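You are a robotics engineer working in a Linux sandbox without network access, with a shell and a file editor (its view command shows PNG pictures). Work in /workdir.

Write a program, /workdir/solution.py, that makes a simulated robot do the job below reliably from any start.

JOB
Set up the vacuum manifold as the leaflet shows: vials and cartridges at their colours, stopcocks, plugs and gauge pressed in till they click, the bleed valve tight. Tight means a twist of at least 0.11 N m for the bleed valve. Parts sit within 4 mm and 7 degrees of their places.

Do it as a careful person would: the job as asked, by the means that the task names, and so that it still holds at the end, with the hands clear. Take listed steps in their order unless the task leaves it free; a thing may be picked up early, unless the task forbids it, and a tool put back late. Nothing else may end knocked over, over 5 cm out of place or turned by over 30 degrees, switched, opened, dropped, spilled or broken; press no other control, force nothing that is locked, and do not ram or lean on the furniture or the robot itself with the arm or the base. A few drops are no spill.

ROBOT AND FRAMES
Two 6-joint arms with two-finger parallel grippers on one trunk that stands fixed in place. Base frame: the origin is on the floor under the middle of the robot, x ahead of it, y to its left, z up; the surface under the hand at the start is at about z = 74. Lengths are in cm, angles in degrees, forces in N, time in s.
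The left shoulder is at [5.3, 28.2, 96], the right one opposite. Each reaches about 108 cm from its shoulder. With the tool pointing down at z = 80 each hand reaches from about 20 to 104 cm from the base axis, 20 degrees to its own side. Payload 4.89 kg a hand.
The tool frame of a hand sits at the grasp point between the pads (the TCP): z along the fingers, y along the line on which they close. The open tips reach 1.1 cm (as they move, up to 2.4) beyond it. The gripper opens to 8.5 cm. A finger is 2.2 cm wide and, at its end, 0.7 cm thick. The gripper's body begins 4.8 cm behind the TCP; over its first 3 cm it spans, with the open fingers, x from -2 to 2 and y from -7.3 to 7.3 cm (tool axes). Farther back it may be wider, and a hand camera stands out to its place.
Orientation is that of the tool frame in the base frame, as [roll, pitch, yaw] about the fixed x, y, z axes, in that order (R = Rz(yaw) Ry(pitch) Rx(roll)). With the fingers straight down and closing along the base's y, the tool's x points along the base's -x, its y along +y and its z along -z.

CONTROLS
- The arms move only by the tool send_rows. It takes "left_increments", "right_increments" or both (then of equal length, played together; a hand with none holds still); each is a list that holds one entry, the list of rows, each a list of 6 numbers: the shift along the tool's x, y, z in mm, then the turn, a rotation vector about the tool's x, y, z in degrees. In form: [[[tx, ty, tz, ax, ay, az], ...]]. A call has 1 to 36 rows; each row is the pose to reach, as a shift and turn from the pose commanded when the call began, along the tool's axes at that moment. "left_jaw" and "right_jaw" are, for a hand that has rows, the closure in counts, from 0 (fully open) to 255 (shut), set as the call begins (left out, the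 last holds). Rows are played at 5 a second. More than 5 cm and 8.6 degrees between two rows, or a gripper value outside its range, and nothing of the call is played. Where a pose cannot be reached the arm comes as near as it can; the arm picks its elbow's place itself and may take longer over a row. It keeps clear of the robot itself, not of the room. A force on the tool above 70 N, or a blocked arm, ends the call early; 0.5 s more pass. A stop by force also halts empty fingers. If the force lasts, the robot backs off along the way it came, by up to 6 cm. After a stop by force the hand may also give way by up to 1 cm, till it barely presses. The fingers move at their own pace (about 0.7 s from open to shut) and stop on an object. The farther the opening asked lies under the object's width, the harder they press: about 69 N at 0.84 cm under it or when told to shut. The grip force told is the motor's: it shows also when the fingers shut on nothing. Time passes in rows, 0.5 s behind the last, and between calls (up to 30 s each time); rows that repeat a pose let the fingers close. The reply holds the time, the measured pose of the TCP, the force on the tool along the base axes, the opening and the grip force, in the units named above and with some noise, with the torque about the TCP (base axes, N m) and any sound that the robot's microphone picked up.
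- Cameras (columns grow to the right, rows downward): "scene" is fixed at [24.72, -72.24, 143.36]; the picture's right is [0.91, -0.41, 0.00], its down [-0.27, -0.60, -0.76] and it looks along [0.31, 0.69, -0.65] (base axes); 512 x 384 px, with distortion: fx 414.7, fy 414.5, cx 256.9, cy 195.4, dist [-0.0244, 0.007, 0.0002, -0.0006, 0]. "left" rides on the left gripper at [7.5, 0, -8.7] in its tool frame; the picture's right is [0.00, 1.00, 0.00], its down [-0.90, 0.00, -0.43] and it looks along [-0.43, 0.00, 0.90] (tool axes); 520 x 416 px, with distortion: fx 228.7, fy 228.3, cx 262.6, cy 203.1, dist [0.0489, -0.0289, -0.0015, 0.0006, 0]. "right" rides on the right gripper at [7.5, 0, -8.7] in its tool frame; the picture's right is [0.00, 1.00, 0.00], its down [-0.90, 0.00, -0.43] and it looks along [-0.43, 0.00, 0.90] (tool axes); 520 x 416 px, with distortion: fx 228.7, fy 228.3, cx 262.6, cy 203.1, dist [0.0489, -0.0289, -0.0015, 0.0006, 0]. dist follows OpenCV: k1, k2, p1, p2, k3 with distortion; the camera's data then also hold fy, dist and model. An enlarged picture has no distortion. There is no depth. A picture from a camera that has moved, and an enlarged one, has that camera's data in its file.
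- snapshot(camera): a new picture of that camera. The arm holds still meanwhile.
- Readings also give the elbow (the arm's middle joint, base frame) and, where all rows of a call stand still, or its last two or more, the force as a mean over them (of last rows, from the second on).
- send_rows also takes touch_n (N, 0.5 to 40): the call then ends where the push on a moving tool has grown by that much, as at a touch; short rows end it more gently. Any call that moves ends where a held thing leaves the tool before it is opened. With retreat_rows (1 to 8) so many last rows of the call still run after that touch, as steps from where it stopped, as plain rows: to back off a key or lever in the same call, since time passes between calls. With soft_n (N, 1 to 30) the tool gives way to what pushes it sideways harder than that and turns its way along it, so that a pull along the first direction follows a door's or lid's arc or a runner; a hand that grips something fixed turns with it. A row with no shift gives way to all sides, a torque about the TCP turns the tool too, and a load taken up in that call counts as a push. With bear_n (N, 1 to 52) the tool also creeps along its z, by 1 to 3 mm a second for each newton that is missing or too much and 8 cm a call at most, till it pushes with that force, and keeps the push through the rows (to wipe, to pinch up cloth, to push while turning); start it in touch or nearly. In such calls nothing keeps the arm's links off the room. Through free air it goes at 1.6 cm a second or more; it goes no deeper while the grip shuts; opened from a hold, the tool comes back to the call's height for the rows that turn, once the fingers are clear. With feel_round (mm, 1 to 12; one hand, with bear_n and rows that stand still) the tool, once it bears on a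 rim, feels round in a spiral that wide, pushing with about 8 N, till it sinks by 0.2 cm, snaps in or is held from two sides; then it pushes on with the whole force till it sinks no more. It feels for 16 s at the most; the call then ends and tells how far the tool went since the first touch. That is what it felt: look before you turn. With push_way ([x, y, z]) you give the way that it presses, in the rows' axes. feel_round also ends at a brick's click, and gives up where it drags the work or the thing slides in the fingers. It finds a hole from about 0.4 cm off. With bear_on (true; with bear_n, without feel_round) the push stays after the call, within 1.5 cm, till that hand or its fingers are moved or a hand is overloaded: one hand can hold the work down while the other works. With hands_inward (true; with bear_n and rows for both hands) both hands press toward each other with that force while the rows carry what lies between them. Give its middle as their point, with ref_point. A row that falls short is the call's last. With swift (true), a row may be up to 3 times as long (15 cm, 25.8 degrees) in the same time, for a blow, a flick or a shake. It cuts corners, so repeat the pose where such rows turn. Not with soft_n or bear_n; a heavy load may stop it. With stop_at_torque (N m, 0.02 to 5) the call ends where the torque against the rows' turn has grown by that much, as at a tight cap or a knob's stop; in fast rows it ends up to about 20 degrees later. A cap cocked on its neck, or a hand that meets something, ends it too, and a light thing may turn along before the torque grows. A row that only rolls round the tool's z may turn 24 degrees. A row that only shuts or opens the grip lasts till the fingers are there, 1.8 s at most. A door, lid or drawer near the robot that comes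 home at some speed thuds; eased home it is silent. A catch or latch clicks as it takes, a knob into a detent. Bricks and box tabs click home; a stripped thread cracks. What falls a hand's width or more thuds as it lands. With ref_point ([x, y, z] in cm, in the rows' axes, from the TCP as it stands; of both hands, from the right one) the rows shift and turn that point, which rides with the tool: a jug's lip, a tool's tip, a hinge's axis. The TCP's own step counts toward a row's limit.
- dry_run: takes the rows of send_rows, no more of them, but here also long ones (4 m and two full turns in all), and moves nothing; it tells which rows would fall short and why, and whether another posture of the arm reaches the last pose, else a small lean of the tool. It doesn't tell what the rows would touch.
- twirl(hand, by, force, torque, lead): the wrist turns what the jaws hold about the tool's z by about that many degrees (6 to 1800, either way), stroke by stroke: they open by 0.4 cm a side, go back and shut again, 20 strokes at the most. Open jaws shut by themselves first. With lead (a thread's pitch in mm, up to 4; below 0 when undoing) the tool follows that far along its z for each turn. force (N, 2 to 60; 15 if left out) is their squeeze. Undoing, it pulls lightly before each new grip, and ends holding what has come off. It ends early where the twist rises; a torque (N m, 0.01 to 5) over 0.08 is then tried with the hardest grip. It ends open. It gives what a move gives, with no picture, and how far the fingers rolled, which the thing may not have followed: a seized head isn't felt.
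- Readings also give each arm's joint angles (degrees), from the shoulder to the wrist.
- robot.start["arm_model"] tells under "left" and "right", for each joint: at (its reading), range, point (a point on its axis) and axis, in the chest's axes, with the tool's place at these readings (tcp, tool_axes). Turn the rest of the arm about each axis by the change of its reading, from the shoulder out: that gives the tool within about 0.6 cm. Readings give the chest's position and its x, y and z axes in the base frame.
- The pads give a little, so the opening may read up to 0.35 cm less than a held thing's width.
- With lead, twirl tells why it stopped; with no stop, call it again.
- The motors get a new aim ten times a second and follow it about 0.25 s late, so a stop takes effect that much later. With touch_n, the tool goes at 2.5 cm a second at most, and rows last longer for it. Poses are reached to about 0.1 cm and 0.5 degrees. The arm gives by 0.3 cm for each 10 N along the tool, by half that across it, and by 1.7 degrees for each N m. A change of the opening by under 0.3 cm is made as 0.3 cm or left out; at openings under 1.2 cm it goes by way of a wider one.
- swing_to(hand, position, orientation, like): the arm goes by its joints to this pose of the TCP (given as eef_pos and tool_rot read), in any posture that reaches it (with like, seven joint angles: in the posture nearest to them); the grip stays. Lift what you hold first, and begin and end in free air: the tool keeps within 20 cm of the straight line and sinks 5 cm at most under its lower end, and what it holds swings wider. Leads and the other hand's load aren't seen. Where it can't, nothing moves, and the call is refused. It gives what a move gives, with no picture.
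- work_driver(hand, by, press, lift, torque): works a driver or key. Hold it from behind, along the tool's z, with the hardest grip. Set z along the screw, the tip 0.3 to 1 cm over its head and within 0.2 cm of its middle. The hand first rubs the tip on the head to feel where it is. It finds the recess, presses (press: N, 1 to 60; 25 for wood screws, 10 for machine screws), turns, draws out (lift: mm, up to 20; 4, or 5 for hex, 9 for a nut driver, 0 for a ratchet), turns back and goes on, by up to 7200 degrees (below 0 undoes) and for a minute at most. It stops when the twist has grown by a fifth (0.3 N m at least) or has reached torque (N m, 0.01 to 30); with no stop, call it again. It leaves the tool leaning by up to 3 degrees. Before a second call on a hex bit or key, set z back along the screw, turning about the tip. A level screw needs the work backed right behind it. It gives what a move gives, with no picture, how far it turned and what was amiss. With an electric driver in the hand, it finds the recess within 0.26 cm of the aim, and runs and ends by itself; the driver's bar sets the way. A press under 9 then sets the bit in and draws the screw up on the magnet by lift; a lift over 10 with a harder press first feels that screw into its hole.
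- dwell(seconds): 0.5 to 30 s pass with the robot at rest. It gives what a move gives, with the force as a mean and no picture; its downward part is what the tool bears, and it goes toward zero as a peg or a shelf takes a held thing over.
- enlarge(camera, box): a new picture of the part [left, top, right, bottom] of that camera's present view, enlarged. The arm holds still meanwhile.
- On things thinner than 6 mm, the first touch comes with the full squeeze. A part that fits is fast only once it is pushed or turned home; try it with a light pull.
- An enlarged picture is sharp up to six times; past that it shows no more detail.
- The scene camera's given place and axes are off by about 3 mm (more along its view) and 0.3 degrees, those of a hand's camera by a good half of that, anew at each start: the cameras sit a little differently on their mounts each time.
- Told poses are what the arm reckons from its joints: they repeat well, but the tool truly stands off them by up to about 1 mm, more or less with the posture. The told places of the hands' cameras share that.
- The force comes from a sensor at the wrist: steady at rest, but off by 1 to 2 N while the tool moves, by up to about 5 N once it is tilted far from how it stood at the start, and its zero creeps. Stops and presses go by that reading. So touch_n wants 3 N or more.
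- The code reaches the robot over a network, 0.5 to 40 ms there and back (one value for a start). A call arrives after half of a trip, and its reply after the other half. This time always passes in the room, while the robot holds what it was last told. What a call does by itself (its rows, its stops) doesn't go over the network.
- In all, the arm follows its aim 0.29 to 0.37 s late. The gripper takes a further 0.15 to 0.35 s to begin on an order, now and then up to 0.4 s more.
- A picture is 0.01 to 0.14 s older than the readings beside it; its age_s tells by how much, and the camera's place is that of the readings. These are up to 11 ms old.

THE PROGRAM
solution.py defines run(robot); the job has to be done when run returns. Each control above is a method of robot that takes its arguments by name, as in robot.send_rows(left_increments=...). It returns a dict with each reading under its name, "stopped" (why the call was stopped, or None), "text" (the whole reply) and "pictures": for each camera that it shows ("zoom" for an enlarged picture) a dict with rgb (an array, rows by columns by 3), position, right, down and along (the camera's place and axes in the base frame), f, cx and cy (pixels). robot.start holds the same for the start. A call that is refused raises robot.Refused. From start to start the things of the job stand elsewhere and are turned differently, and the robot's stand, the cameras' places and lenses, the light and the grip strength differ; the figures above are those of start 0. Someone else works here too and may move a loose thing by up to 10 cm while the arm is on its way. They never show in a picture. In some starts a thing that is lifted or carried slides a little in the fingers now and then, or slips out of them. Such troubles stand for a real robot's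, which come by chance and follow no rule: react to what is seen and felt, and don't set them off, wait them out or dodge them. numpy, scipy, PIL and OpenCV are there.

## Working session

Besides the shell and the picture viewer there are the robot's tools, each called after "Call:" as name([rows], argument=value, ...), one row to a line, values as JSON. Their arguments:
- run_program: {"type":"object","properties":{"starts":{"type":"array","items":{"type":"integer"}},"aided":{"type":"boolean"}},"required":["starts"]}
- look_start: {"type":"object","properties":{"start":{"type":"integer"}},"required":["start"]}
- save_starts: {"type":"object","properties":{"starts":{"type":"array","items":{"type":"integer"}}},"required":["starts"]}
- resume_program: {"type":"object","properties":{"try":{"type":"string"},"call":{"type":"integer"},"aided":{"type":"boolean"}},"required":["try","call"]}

Start 0 reads:
clock: 0.0
left_eef_pos: [59.89, 25.87, 106.69]
left_tool_rot: [-180.0, 0.0, 180.0]
left_ft_force: [0.0, 0.0, 0.0]
left_wrist_torque: [0.0, 0.0, 0.0]
left_finger_gap: 8.53
left_grasp_force: 0.1
left_joint angles: [2.9, 8.2, 0.0, 92.3, 100.6, 90.0, 2.9]
left_elbow: [11.97, 41.01, 138.09]
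right_eef_pos: [58.01, -23.99, 107.7]
right_tool_rot: [-180.0, 0.0, -180.0]
right_ft_force: [0.0, 0.0, 0.0]
right_wrist_torque: [0.0, 0.0, 0.0]
right_finger_gap: 8.53
right_grasp_force: 0.0
right_joint angles: [5.0, 6.4, 0.0, 92.9, 99.3, 90.0, 5.0]
right_elbow: [10.61, -40.9, 138.18]
chest position: [-0.02, -0.01, 95.99]
chest axes: [[1.0, 0.0, 0.0], [0.0, 1.0, 0.0], [0.0, 0.0, 1.0]]
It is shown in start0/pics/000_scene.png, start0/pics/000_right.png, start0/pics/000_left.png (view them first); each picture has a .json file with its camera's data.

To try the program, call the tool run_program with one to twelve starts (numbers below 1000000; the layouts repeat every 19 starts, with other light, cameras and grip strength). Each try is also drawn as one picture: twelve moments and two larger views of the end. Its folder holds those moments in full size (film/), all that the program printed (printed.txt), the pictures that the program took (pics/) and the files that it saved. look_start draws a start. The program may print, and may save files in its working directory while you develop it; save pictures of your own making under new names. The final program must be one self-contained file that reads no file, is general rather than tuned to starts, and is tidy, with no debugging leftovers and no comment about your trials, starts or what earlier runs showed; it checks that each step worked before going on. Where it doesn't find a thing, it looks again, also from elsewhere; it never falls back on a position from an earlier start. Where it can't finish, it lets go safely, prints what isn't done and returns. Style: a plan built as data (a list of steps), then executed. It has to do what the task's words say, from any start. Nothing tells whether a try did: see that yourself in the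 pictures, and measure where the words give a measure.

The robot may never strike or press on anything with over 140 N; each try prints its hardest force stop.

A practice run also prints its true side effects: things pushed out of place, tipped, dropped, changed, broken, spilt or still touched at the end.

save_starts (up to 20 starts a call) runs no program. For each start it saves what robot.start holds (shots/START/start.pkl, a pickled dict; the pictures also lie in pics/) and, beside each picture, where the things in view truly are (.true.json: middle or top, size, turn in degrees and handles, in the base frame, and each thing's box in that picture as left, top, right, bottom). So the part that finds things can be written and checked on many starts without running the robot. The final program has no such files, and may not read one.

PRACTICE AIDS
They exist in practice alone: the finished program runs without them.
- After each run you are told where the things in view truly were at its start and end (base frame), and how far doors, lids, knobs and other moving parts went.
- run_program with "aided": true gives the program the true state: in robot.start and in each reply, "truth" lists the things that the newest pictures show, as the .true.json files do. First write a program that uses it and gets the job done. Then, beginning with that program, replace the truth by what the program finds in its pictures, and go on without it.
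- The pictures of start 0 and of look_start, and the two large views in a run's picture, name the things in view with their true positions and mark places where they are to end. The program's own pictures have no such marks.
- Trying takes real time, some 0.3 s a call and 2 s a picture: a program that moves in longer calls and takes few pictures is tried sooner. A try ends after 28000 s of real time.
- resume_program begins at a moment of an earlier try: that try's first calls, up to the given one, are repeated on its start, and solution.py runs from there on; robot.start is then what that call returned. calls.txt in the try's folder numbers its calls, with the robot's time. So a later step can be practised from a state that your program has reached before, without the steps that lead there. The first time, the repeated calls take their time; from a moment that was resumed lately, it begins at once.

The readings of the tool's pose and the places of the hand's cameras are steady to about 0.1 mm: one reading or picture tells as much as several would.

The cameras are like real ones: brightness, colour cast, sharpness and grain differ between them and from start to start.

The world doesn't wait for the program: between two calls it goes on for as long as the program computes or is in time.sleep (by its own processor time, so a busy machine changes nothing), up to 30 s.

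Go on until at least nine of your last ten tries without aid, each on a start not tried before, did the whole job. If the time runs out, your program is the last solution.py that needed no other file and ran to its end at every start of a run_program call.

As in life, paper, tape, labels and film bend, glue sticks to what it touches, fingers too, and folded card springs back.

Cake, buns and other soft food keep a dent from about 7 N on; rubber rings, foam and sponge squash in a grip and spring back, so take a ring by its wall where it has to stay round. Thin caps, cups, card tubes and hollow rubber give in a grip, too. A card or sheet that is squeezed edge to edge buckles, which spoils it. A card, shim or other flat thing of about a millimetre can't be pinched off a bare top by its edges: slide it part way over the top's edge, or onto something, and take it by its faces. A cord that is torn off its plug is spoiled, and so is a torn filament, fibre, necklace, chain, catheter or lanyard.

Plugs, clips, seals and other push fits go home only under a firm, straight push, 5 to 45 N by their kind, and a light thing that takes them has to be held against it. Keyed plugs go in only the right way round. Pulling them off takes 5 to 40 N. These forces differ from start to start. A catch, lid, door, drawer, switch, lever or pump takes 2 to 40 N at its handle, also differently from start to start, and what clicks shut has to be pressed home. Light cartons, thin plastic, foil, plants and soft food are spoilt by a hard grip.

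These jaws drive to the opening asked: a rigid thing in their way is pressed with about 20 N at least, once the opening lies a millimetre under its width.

```bash
cd /workdir; ls -laR . | head -50; cat start0/pics/*.json; nproc; free -g; python3 -c "import cv2, scipy, numpy; print(cv2.__version__, scipy.__version__, numpy.__version__)"
```

```text
.:
total 16
drwxr-xr-x  4 agent agent 4096 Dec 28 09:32 .
drwxr-xr-x 22 root  root  4096 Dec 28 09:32 ..
drwxr-xr-x  2 agent agent 4096 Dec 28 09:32 pics
drwxr-xr-x  3 agent agent 4096 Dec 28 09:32 start0

./pics:
total 8
drwxr-xr-x 2 agent agent 4096 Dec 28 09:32 .
drwxr-xr-x 4 agent agent 4096 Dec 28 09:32 ..

./start0:
total 12
drwxr-xr-x 3 agent agent 4096 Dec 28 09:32 .
drwxr-xr-x 4 agent agent 4096 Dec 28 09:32 ..
drwxr-xr-x 2 agent agent 4096 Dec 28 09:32 pics

./start0/pics:
total 908
drwxr-xr-x 2 agent agent   4096 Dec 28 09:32 .
drwxr-xr-x 3 agent agent   4096 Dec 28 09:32 ..
-rw-r--r-- 1 agent agent    270 Jan  1  1970 000_left.json
-rw-r--r-- 1 agent agent 357086 Jan  1  1970 000_left.png
-rw-r--r-- 1 agent agent    272 Jan  1  1970 000_right.json
-rw-r--r-- 1 agent agent 257197 Jan  1  1970 000_right.png
-rw-r--r-- 1 agent agent    273 Jan  1  1970 000_scene.json
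-rw-r--r-- 1 agent agent 288846 Jan  1  1970 000_scene.png
{"position": [52.35, 25.93, 115.44], "right": [-0.0011, 1.0, 0.0009], "down": [0.903, 0.0006, 0.4297], "along": [0.4297, 0.0012, -0.903], "f": 228.7, "cx": 262.6, "cy": 203.1, "fy": 228.3, "dist": [0.0489, -0.0289, -0.0015, 0.0006, 0], "model": "radial", "age_s": 0.023}{"position": [50.37, -24.01, 116.37], "right": [-0.0017, 1.0, 0.001], "down": [0.9036, 0.0012, 0.4284], "along": [0.4284, 0.0016, -0.9036], "f": 228.7, "cx": 262.6, "cy": 203.1, "fy": 228.3, "dist": [0.0489, -0.0289, -0.0015, 0.0006, 0], "model": "radial", "age_s": 0.051}{"position": [24.72, -72.24, 143.36], "right": [0.9137, -0.4064, 0.0], "down": [-0.2654, -0.5966, -0.7574], "along": [0.3078, 0.692, -0.653], "f": 414.7, "cx": 256.9, "cy": 195.4, "fy": 414.5, "dist": [-0.0244, 0.007, 0.0002, -0.0006, 0], "model": "radial", "age_s": 0.058}2
               total        used        free      shared  buff/cache   available
Mem:               3           0           3           0           0           3
Swap:              0           0           0
4.12.0 1.16.1 2.3.5
```

View /workdir/start0/pics/000_scene.png

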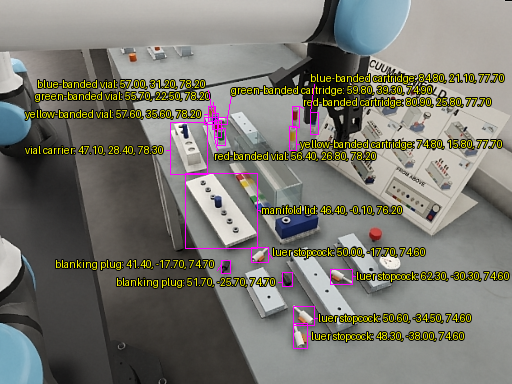

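View /workdir/start0/pics/000_right.png

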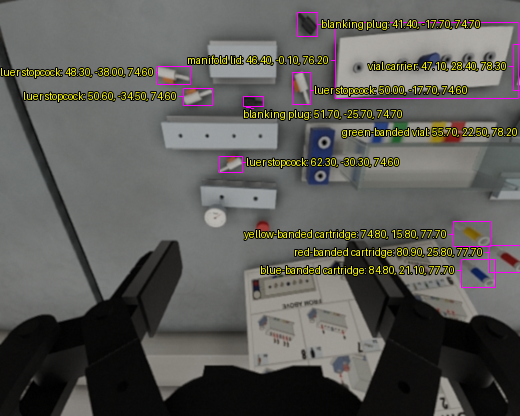

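View /workdir/start0/pics/000_left.png

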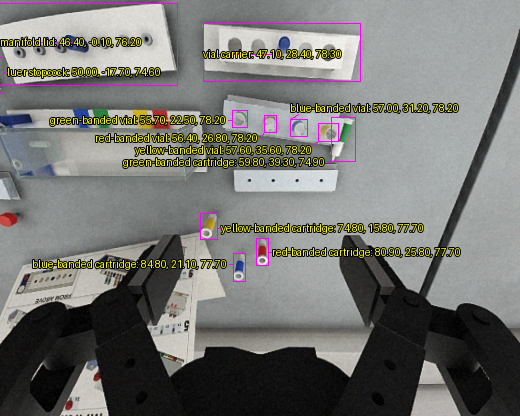

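Call:
save_starts(starts=[0,1,2,3,4,5,6,7,8,9,10,11,12,13,14,15,16,17,18])

```text
shots/0: start.pkl, pics/000_scene.true.json, pics/000_right.true.json, pics/000_left.true.json
shots/1: start.pkl, pics/000_scene.true.json, pics/000_right.true.json, pics/000_left.true.json
shots/2: start.pkl, pics/000_scene.true.json, pics/000_right.true.json, pics/000_left.true.json
shots/3: start.pkl, pics/000_scene.true.json, pics/000_right.true.json, pics/000_left.true.json
shots/4: start.pkl, pics/000_scene.true.json, pics/000_right.true.json, pics/000_left.true.json
shots/5: start.pkl, pics/000_scene.true.json, pics/000_right.true.json, pics/000_left.true.json
shots/6: start.pkl, pics/000_scene.true.json, pics/000_right.true.json, pics/000_left.true.json
shots/7: start.pkl, pics/000_scene.true.json, pics/000_right.true.json, pics/000_left.true.json
shots/8: start.pkl, pics/000_scene.true.json, pics/000_right.true.json, pics/000_left.true.json
shots/9: start.pkl, pics/000_scene.true.json, pics/000_right.true.json, pics/000_left.true.json
shots/10: start.pkl, pics/000_scene.true.json, pics/000_right.true.json, pics/000_left.true.json
shots/11: start.pkl, pics/000_scene.true.json, pics/000_right.true.json, pics/000_left.true.json
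shots/12: start.pkl, pics/000_scene.true.json, pics/000_right.true.json, pics/000_left.true.json
shots/13: start.pkl, pics/000_scene.true.json, pics/000_right.true.json, pics/000_left.true.json
shots/14: start.pkl, pics/000_scene.true.json, pics/000_right.true.json, pics/000_left.true.json
shots/15: start.pkl, pics/000_scene.true.json, pics/000_right.true.json, pics/000_left.true.json
shots/16: start.pkl, pics/000_scene.true.json, pics/000_right.true.json, pics/000_left.true.json
shots/17: start.pkl, pics/000_scene.true.json, pics/000_right.true.json, pics/000_left.true.json
shots/18: start.pkl, pics/000_scene.true.json, pics/000_right.true.json, pics/000_left.true.json
```

```bash
cd /workdir; ls -R shots/0; cat shots/0/pics/000_scene.true.json; echo; python3 -c "
import pickle
d=pickle.load(open('shots/0/start.pkl','rb'))
for k,v in d.items():
    if k=='pictures':
        for c,p in v.items(): print(c,{a:(b if a!='rgb' else b.shape) for a,b in p.items()})
    else: print(k,repr(v))
"
```

```text
shots/0:
pics
start.pkl

shots/0/pics:
000_left.json
000_left.png
000_left.true.json
000_right.json
000_right.png
000_right.true.json
000_scene.json
000_scene.png
000_scene.true.json
{"time_s": 0.0, "things": [{"name": "vial carrier", "centre": [47.1, 28.4, 78.3], "size": [22.9, 5.7, 8.6], "yaw": -94.0, "tilt": 0, "foot_top_z": [74.0, 82.6], "box": [170, 122, 207, 174]}, {"name": "manifold lid", "centre": [46.4, -0.1, 76.2], "size": [25.0, 7.8, 4.3], "yaw": -86.0, "tilt": 0, "foot_top_z": [74.0, 78.3], "box": [185, 173, 257, 248]}, {"name": "red-banded vial", "centre": [56.4, 26.8, 78.2], "size": [1.8, 1.8, 7.4], "yaw": -98.0, "tilt": 0, "foot_top_z": [74.5, 81.9], "box": [214, 120, 221, 137]}, {"name": "red-banded cartridge", "centre": [80.9, 25.8, 77.7], "size": [2.0, 2.0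, 7.3], "yaw": -78.0, "tilt": 0, "foot_top_z": [74.0, 81.3], "box": [292, 106, 299, 127]}, {"name": "yellow-banded vial", "centre": [57.6, 35.6, 78.2], "size": [1.8, 1.8, 7.4], "yaw": -98.0, "tilt": 0, "foot_top_z": [74.5, 81.9], "box": [208, 106, 215, 121]}, {"name": "yellow-banded cartridge", "centre": [74.8, 15.8, 77.7], "size": [2.0, 2.0, 7.3], "yaw": -132.0, "tilt": 0, "foot_top_z": [74.0, 81.3], "box": [289, 126, 296, 150]}, {"name": "green-banded vial", "centre": [55.7, 22.5, 78.2], "size": [1.8, 1.8, 7.4], "yaw": -98.0, "tilt": 0, "foot_top_z": [74.5, 81.9], "box": [217, 128, 225, 145]}, {"name": "green-banded cartridge", "centre": [59.8, 39.3, 74.9], "size": [2.0, 2.0, 7.3], "yaw": 66.0, "tilt": 88, "foot_top_z": [73.5, 76.2], "box": [204, 117, 227, 124]}, {"name": "blue-banded vial", "centre": [57.0, 31.2, 78.2], "size": [1.8, 1.8, 7.4], "yaw": -98.0, "tilt": 0, "foot_top_z": [74.5, 81.9], "box": [212, 113, 218, 129]}, {"name": "blue-banded cartridge", "centre": [84.8, 21.1, 77.7], "size": [2.0, 2.0, 7.3], "yaw": -39.0, "tilt": 0, "foot_top_z": [74.0, 81.3], "box": [310, 112, 318, 134]}, {"name": "luer stopcock", "centre": [50.0, -17.7, 74.6], "size": [1.3, 1.9, 4.7], "yaw": -66.0, "tilt": 90, "foot_top_z": [73.7, 75.5], "box": [251, 247, 268, 262]}, {"name": "luer stopcock", "centre": [62.3, -30.3, 74.6], "size": [1.3, 1.9, 4.7], "yaw": -152.0, "tilt": 90, "foot_top_z": [73.7, 75.5], "box": [330, 269, 352, 284]}, {"name": "luer stopcock", "centre": [50.6, -34.5, 74.6], "size": [1.3, 1.9, 4.7], "yaw": 19.0, "tilt": 90, "foot_top_z": [73.7, 75.5], "box": [293, 306, 314, 325]}, {"name": "luer stopcock", "centre": [48.3, -38.0, 74.6], "size": [1.3, 1.9, 4.7], "yaw": -12.0, "tilt": 90, "foot_top_z": [73.7, 75.5], "box": [293, 323, 307, 348]}, {"name": "blanking plug",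 "centre": [41.4, -17.7, 74.7], "size": [1.4, 1.4, 3.2], "yaw": -129.0, "tilt": 90, "foot_top_z": [74.0, 75.4], "box": [221, 260, 230, 273]}, {"name": "blanking plug", "centre": [51.7, -25.7, 74.7], "size": [1.4, 1.4, 3.2], "yaw": 87.0, "tilt": 90, "foot_top_z": [74.0, 75.4], "box": [282, 272, 292, 286]}]}
stopped None
text 'clock: 0.0\nleft_eef_pos: [59.89, 25.87, 106.69]\nleft_tool_rot: [-180.0, 0.0, 180.0]\nleft_ft_force: [0.0, 0.0, 0.0]\nleft_wrist_torque: [0.0, 0.0, 0.0]\nleft_finger_gap: 8.53\nleft_grasp_force: 0.1\nleft_joint angles: [2.9, 8.2, 0.0, 92.3, 100.6, 90.0, 2.9]\nleft_elbow: [11.97, 41.01, 138.09]\nright_eef_pos: [58.01, -23.99, 107.7]\nright_tool_rot: [-180.0, 0.0, -180.0]\nright_ft_force: [0.0, 0.0, 0.0]\nright_wrist_torque: [0.0, 0.0, 0.0]\nright_finger_gap: 8.53\nright_grasp_force: 0.0\nright_joint angles: [5.0, 6.4, 0.0, 92.9, 99.3, 90.0, 5.0]\nright_elbow: [10.61, -40.9, 138.18]\nchest position: [-0.02, -0.01, 95.99]\nchest axes: [[1.0, 0.0, 0.0], [0.0, 1.0, 0.0], [0.0, 0.0, 1.0]]'
clock 0.0
left_eef_pos [59.89, 25.87, 106.69]
left_tool_rot [-180.0, 0.0, 180.0]
left_ft_force [0.0, 0.0, 0.0]
left_wrist_torque [0.0, 0.0, 0.0]
left_finger_gap 8.53
left_grasp_force 0.1
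left_joint angles [2.9, 8.2, 0.0, 92.3, 100.6, 90.0, 2.9]
left_elbow [11.97, 41.01, 138.09]
right_eef_pos [58.01, -23.99, 107.7]
right_tool_rot [-180.0, 0.0, -180.0]
right_ft_force [0.0, 0.0, 0.0]
right_wrist_torque [0.0, 0.0, 0.0]
right_finger_gap 8.53
right_grasp_force 0.0
right_joint angles [5.0, 6.4, 0.0, 92.9, 99.3, 90.0, 5.0]
right_elbow [10.61, -40.9, 138.18]
chest position [-0.02, -0.01, 95.99]
chest axes [[1.0, 0.0, 0.0], [0.0, 1.0, 0.0], [0.0, 0.0, 1.0]]
scene {'position': array([ 24.72, -72.24, 143.36]), 'right': array([ 0.9137, -0.4064,  0.    ]), 'down': array([-0.2654, -0.5966, -0.7574]), 'along': array([ 0.3078,  0.692 , -0.653 ]), 'f': 414.7, 'cx': 256.9, 'cy': 195.4, 'fy': 414.5, 'dist': array([-0.0244,  0.007 ,  0.0002, -0.0006,  0.    ]), 'model': 'radial', 'age_s': 0.058, 'rgb': (384, 512, 3)}
right {'position': array([ 50.37, -24.01, 116.37]), 'right': array([-0.0017,  1.    ,  0.001 ]), 'down': array([0.9036, 0.0012, 0.4284]), 'along': array([ 0.4284,  0.0016, -0.9036]), 'f': 228.7, 'cx': 262.6, 'cy': 203.1, 'fy': 228.3, 'dist': array([ 0.0489, -0.0289, -0.0015,  0.0006,  0.    ]), 'model': 'radial', 'age_s': 0.051, 'rgb': (416, 520, 3)}
left {'position': array([ 52.35,  25.93, 115.44]), 'right': array([-1.1e-03,  1.0e+00,  9.0e-04]), 'down': array([9.030e-01, 6.000e-04, 4.297e-01]), 'along': array([ 0.4297,  0.0012, -0.903 ]), 'f': 228.7, 'cx': 262.6, 'cy': 203.1, 'fy': 228.3, 'dist': array([ 0.0489, -0.0289, -0.0015,  0.0006,  0.    ]), 'model': 'radial', 'age_s': 0.023, 'rgb': (416, 520, 3)}
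arm_model {'left': {'at': [2.86, 8.23, 0.0, 92.3, 100.57, 89.98, 2.86], 'range': [[-170.0, 170.0], [-95.0, 112.0], [0.0, 0.0], [2.0, 164.0], [-66.0, 273.0], [-170.0, 170.0], [-175.0, 175.0]], 'point': [[6.0, 42.0, 0.0], [5.31, 28.22, 0.0], [5.31, 28.22, 0.0], [12.04, 41.0, 42.06], [50.53, 39.07, 34.9], [49.9, 26.39, 34.9], [59.89, 25.88, 24.91]], 'axis': [[0.0, 0.0, -1.0], [0.0499, 0.9988, 0.0], [0.0, 0.0, 0.0], [0.0499, 0.9988, 0.0], [-0.0499, -0.9988, 0.0], [0.9988, -0.0499, 0.0007], [-0.0007, 0.0004, 1.0]], 'slides': [False, False, False, False, False, False, False], 'tcp': [59.9, 25.88, 10.7], 'tool_axes': [[-1.0, 0.0, -0.0007], [0.0, 1.0, -0.0004], [0.0007, -0.0004, -1.0]]}, 'right': {'at': [5.02, 6.36, 0.0, 92.95, 99.28, 90.01, 4.98], 'range': [[-170.0, 170.0], [-95.0, 112.0], [0.0, 0.0], [2.0, 164.0], [-66.0, 273.0], [-170.0, 170.0], [-175.0, 175.0]], 'point': [[6.0, -42.0, 0.0], [4.79, -28.25, 0.0], [4.79, -28.25, 0.0], [10.63, -40.89, 42.24], [49.17, -37.51, 35.9], [48.06, -24.86, 35.9], [58.01, -23.99, 25.89]], 'axis': [[0.0, 0.0, 1.0], [-0.0874, 0.9962, 0.0], [0.0, 0.0, 0.0], [-0.0874, 0.9962, 0.0], [0.0874, -0.9962, 0.0], [-0.9962, -0.0874, 0.0006], [-0.0006, -0.0003, -1.0]], 'slides': [False, False, False, False, False, False, False], 'tcp': [58.0, -23.99, 11.69], 'tool_axes': [[-1.0, -0.0007, 0.0006], [-0.0007, 1.0, -0.0003], [-0.0006, -0.0003, -1.0]]}}
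```

```bash
cd /workdir; mkdir -p v; cat > mont.py <<'E'
import sys, cv2, numpy as np
def mont(files, out, cols, scale=1.0):
    ims=[cv2.imread(f) for f in files]
    ims=[cv2.resize(i,None,fx=scale,fy=scale,interpolation=cv2.INTER_CUBIC if scale>1 else cv2.INTER_AREA) for i in ims]
    h=max(i.shape[0] for i in ims); w=max(i.shape[1] for i in ims)
    rows=(len(ims)+cols-1)//cols
    M=np.zeros((rows*h,cols*w,3),np.uint8)
    for k,i in enumerate(ims):
        M[(k//cols)*h:(k//cols)*h+i.shape[0],(k%cols)*w:(k%cols)*w+i.shape[1]]=i
    cv2.imwrite(out,M)
if __name__=='__main__':
    mont(sys.argv[4:],sys.argv[1],int(sys.argv[2]),float(sys.argv[3]))
E
python3 mont.py v/a.png 3 1 shots/{0,1,2,3,4,5,6,7,8}/pics/000_scene.png
python3 mont.py v/b.png 3 1 shots/{9,10,11,12,13,14,15,16,17,18}/pics/000_scene.png
python3 mont.py v/c.png 2 1.8 shots/0/pics/000_{right,left}.png
```

```text
(no output)
```

View /workdir/v/a.png

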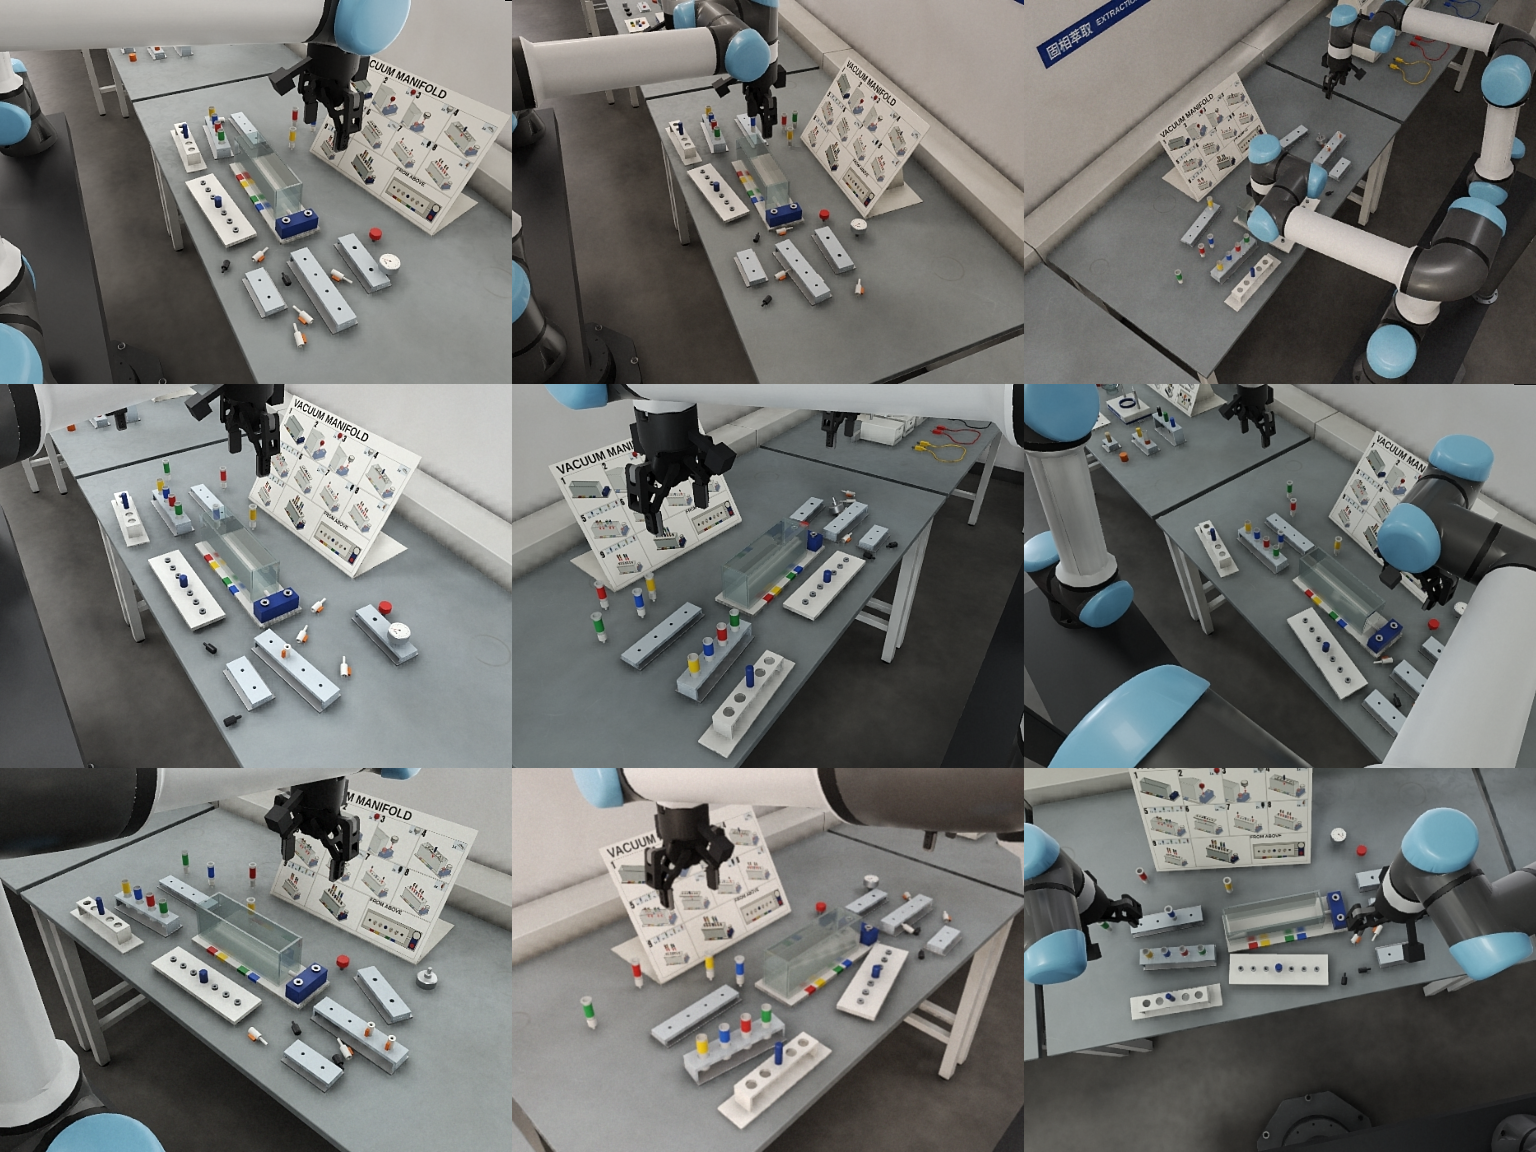

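View /workdir/v/c.png

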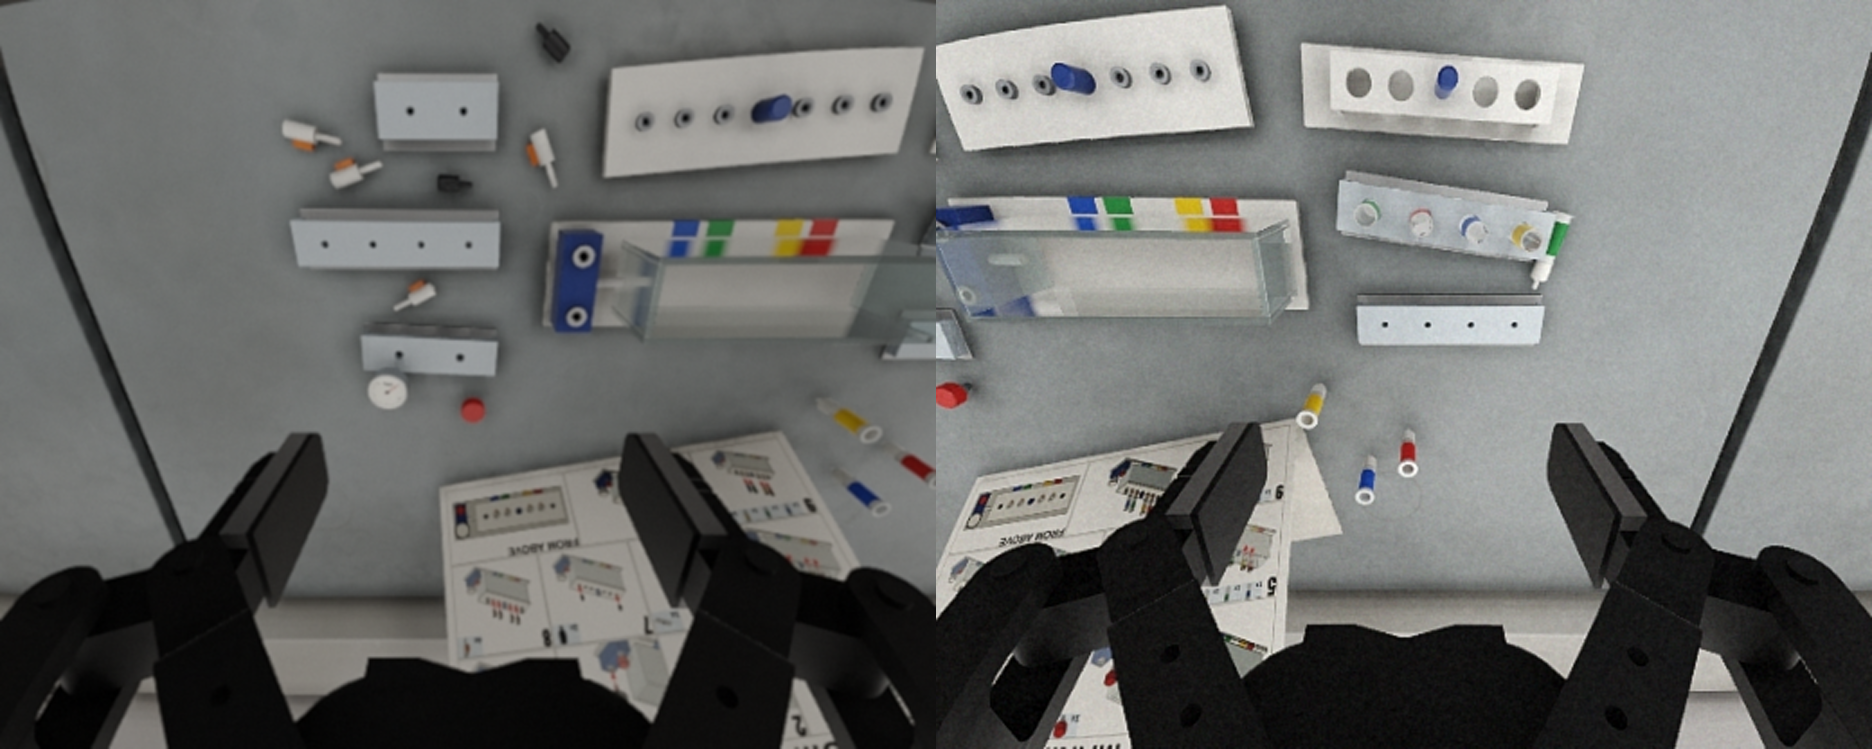

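View /workdir/v/b.png

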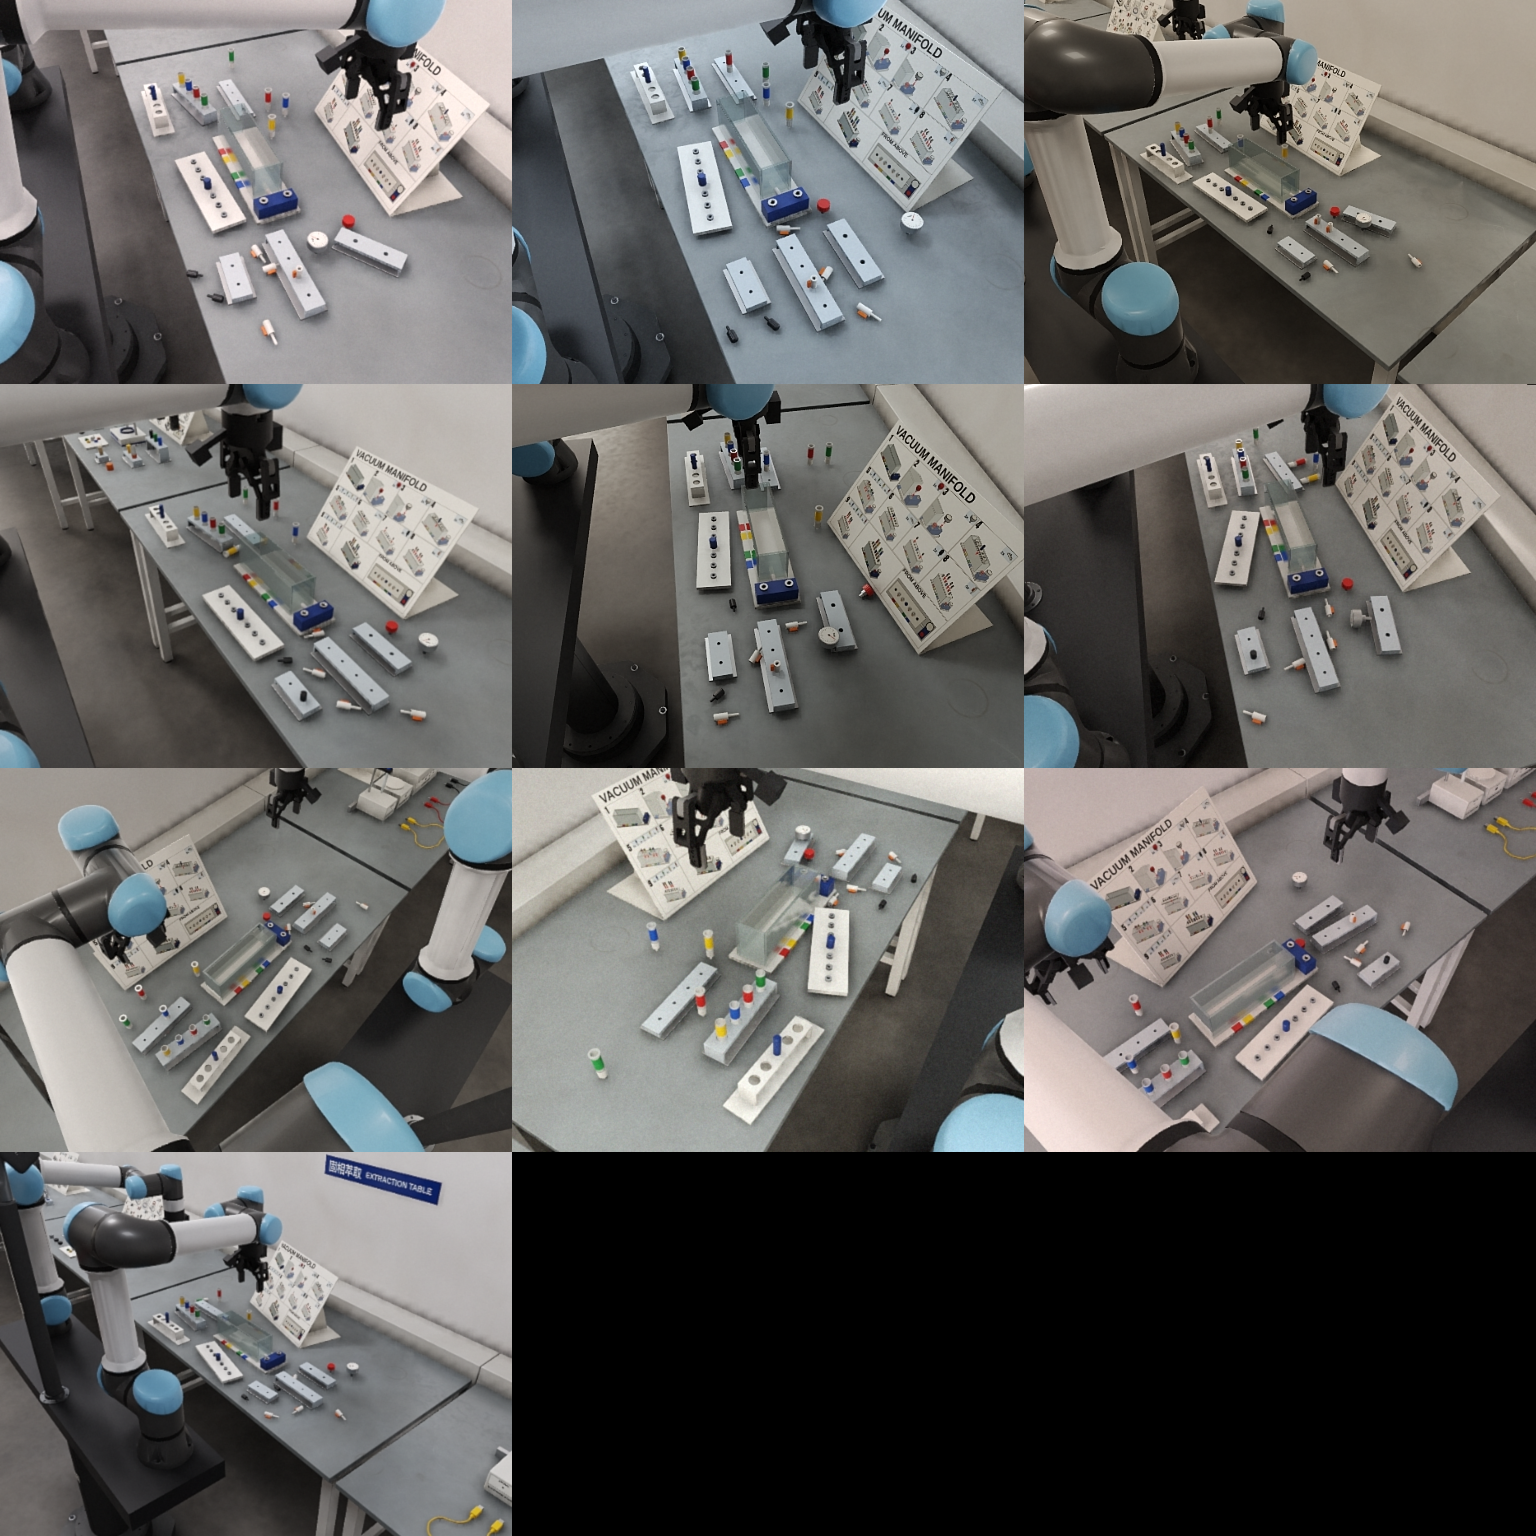

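```bash
cd /workdir; cat > tr.py <<'E'
import json,pickle,sys
for s in map(int,sys.argv[1:]):
    T={}
    for c in ['scene','right','left']:
        for t in json.load(open(f'shots/{s}/pics/000_{c}.true.json'))['things']:
            T[(t['name'],tuple(t.get('centre',t.get('top',[]))))]=t
    d=pickle.load(open(f'shots/{s}/start.pkl','rb'))
    print('== start',s,d['left_eef_pos'],d['right_eef_pos'],d['chest position'])
    for k in sorted(T):
        t=T[k]
        print(' ',t['name'][:22],t['centre'],t['yaw'],t['tilt'],t['foot_top_z'],{a:b for a,b in t.items() if a not in('name','centre','yaw','tilt','foot_top_z','box','size')} or '')
E
python3 tr.py 0 1 2 3; python3 - <<'E'
import json,glob,collections
S=collections.defaultdict(set)
for f in glob.glob('/workdir/shots/*/pics/*.true.json'):
    for t in json.load(open(f))['things']:
        S[t['name']].add(tuple(t['size']))
for k,v in S.items(): print(k,v)
E
```

```text
== start 0 [59.89, 25.87, 106.69] [58.01, -23.99, 107.7] [-0.02, -0.01, 95.99]
  blanking plug [41.4, -17.7, 74.7] -129.0 90 [74.0, 75.4] 
  blanking plug [51.7, -25.7, 74.7] 87.0 90 [74.0, 75.4] 
  blue-banded cartridge [84.8, 21.1, 77.7] -39.0 0 [74.0, 81.3] 
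  blue-banded vial [57.0, 31.2, 78.2] -98.0 0 [74.5, 81.9] 
  green-banded cartridge [59.8, 39.3, 74.9] 66.0 88 [73.5, 76.2] 
  green-banded vial [55.7, 22.5, 78.2] -98.0 0 [74.5, 81.9] 
  luer stopcock [48.3, -38.0, 74.6] -12.0 90 [73.7, 75.5] 
  luer stopcock [50.0, -17.7, 74.6] -66.0 90 [73.7, 75.5] 
  luer stopcock [50.6, -34.5, 74.6] 19.0 90 [73.7, 75.5] 
  luer stopcock [62.3, -30.3, 74.6] -152.0 90 [73.7, 75.5] 
  manifold lid [46.4, -0.1, 76.2] -86.0 0 [74.0, 78.3] 
  red-banded cartridge [80.9, 25.8, 77.7] -78.0 0 [74.0, 81.3] 
  red-banded vial [56.4, 26.8, 78.2] -98.0 0 [74.5, 81.9] 
  vial carrier [47.1, 28.4, 78.3] -94.0 0 [74.0, 82.6] 
  yellow-banded cartridg [74.8, 15.8, 77.7] -132.0 0 [74.0, 81.3] 
  yellow-banded vial [57.6, 35.6, 78.2] -98.0 0 [74.5, 81.9] 
== start 1 [55.89, 20.47, 104.94] [62.4, -22.51, 109.68] [-0.01, -0.02, 96.0]
  blanking plug [56.2, -42.8, 74.7] -147.0 90 [74.0, 75.4] 
  blanking plug [61.4, -22.6, 74.7] 55.0 90 [74.0, 75.4] 
  blue-banded cartridge [76.8, 22.8, 78.5] -90.0 0 [74.8, 82.1] 
  blue-banded vial [64.6, 29.0, 78.2] -94.0 0 [74.5, 81.9] 
  green-banded cartridge [91.1, 21.4, 77.7] -8.0 0 [74.0, 81.3] 
  green-banded vial [63.9, 20.2, 78.2] -94.0 0 [74.5, 81.9] 
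  luer stopcock [63.2, -36.7, 74.6] -84.0 92 [73.6, 75.6] 
  luer stopcock [69.1, -22.9, 74.6] -88.0 90 [73.7, 75.5] 
  luer stopcock [70.1, -42.8, 75.1] -171.0 90 [74.2, 76.0] 
  luer stopcock [78.4, -46.8, 74.6] -35.0 90 [73.7, 75.5] 
  manifold lid [56.8, -1.7, 76.2] 99.0 0 [74.0, 78.3] 
  red-banded cartridge [87.2, 21.1, 77.7] -19.0 0 [74.0, 81.3] 
  red-banded vial [64.2, 24.6, 78.2] -94.0 0 [74.5, 81.9] 
  vial carrier [53.7, 26.1, 78.3] -87.0 0 [74.0, 82.6] 
  yellow-banded cartridg [85.6, 12.5, 77.7] -141.0 0 [74.0, 81.3] 
  yellow-banded vial [64.9, 33.4, 78.2] -94.0 0 [74.5, 81.9] 
== start 2 [51.55, 31.52, 109.05] [62.6, -23.73, 110.83] [-0.01, 0.0, 95.99]
  blanking plug [53.5, -9.8, 74.7] -118.0 90 [74.0, 75.4] 
  blanking plug [63.9, -15.5, 74.7] -180.0 90 [74.0, 75.4] 
  blue-banded cartridge [74.7, 33.2, 77.7] 16.0 0 [74.0, 81.3] 
  blue-banded vial [65.2, 35.3, 78.2] -94.0 0 [74.5, 81.9] 
  green-banded cartridge [74.6, 49.7, 77.7] 44.0 0 [74.0, 81.3] 
  green-banded vial [64.6, 26.5, 78.2] -94.0 0 [74.5, 81.9] 
  luer stopcock [60.9, -10.3, 74.6] 11.0 90 [73.7, 75.5] 
  luer stopcock [64.2, -25.8, 77.2] -89.0 0 [74.9, 79.6] 
  luer stopcock [64.4, -34.6, 77.2] -89.0 0 [74.9, 79.6] 
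  luer stopcock [67.3, -28.8, 75.2] 10.0 106 [73.5, 76.8] 
  manifold lid [56.7, 8.5, 76.2] -83.0 0 [74.0, 78.3] 
  red-banded cartridge [74.8, 37.9, 77.7] 81.0 0 [74.0, 81.3] 
  red-banded vial [64.9, 30.9, 78.2] -94.0 0 [74.5, 81.9] 
  vial carrier [55.1, 35.8, 78.3] -93.0 0 [74.0, 82.6] 
  yellow-banded cartridg [84.6, 21.5, 78.5] -84.0 0 [74.8, 82.1] 
  yellow-banded vial [65.5, 39.6, 78.2] -94.0 0 [74.5, 81.9] 
== start 3 [46.29, 39.39, 102.31] [55.7, -6.12, 110.36] [-0.0, -0.0, 96.01]
  blanking plug [40.3, -27.2, 74.7] -3.0 90 [74.0, 75.4] 
  blanking plug [43.8, -10.8, 74.7] 108.0 90 [74.0, 75.4] 
  blue-banded cartridge [63.3, 24.4, 77.7] 51.0 0 [74.0, 81.3] 
  blue-banded vial [55.4, 38.2, 78.2] -92.0 0 [74.5, 81.9] 
  green-banded cartridge [61.4, 53.1, 77.7] 155.0 0 [74.0, 81.3] 
  green-banded vial [55.2, 29.4, 78.2] -92.0 0 [74.5, 81.9] 
  luer stopcock [54.5, -21.7, 77.2] -80.0 0 [74.9, 79.6] 
  luer stopcock [62.0, -17.3, 74.6] -57.0 90 [73.7, 75.5] 
  luer stopcock [64.2, -28.0, 74.6] -38.0 90 [73.7, 75.5] 
  luer stopcock [69.7, -12.3, 74.6] -72.0 90 [73.7, 75.5] 
  manifold lid [46.4, 7.2, 76.2] -90.0 0 [74.0, 78.3] 
  red-banded cartridge [73.8, 40.8, 77.7] 91.0 0 [74.0, 81.3] 
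  red-banded vial [55.3, 33.8, 78.2] -92.0 0 [74.5, 81.9] 
  vial carrier [44.6, 39.6, 78.3] -97.0 0 [74.0, 82.6] 
  yellow-banded cartridg [71.3, 19.6, 77.7] -39.0 0 [74.0, 81.3] 
  yellow-banded vial [55.6, 42.6, 78.2] -92.0 0 [74.5, 81.9] 
vial carrier {(22.9, 5.7, 8.6)}
manifold lid {(25.0, 7.8, 4.3)}
red-banded vial {(1.8, 1.8, 7.4)}
red-banded cartridge {(2.0, 2.0, 7.3)}
yellow-banded vial {(1.8, 1.8, 7.4)}
yellow-banded cartridge {(2.0, 2.0, 7.3)}
green-banded vial {(1.8, 1.8, 7.4)}
green-banded cartridge {(2.0, 2.0, 7.3)}
blue-banded vial {(1.8, 1.8, 7.4)}
blue-banded cartridge {(2.0, 2.0, 7.3)}
luer stopcock {(1.3, 1.9, 4.7)}
blanking plug {(1.4, 1.4, 3.2)}
```

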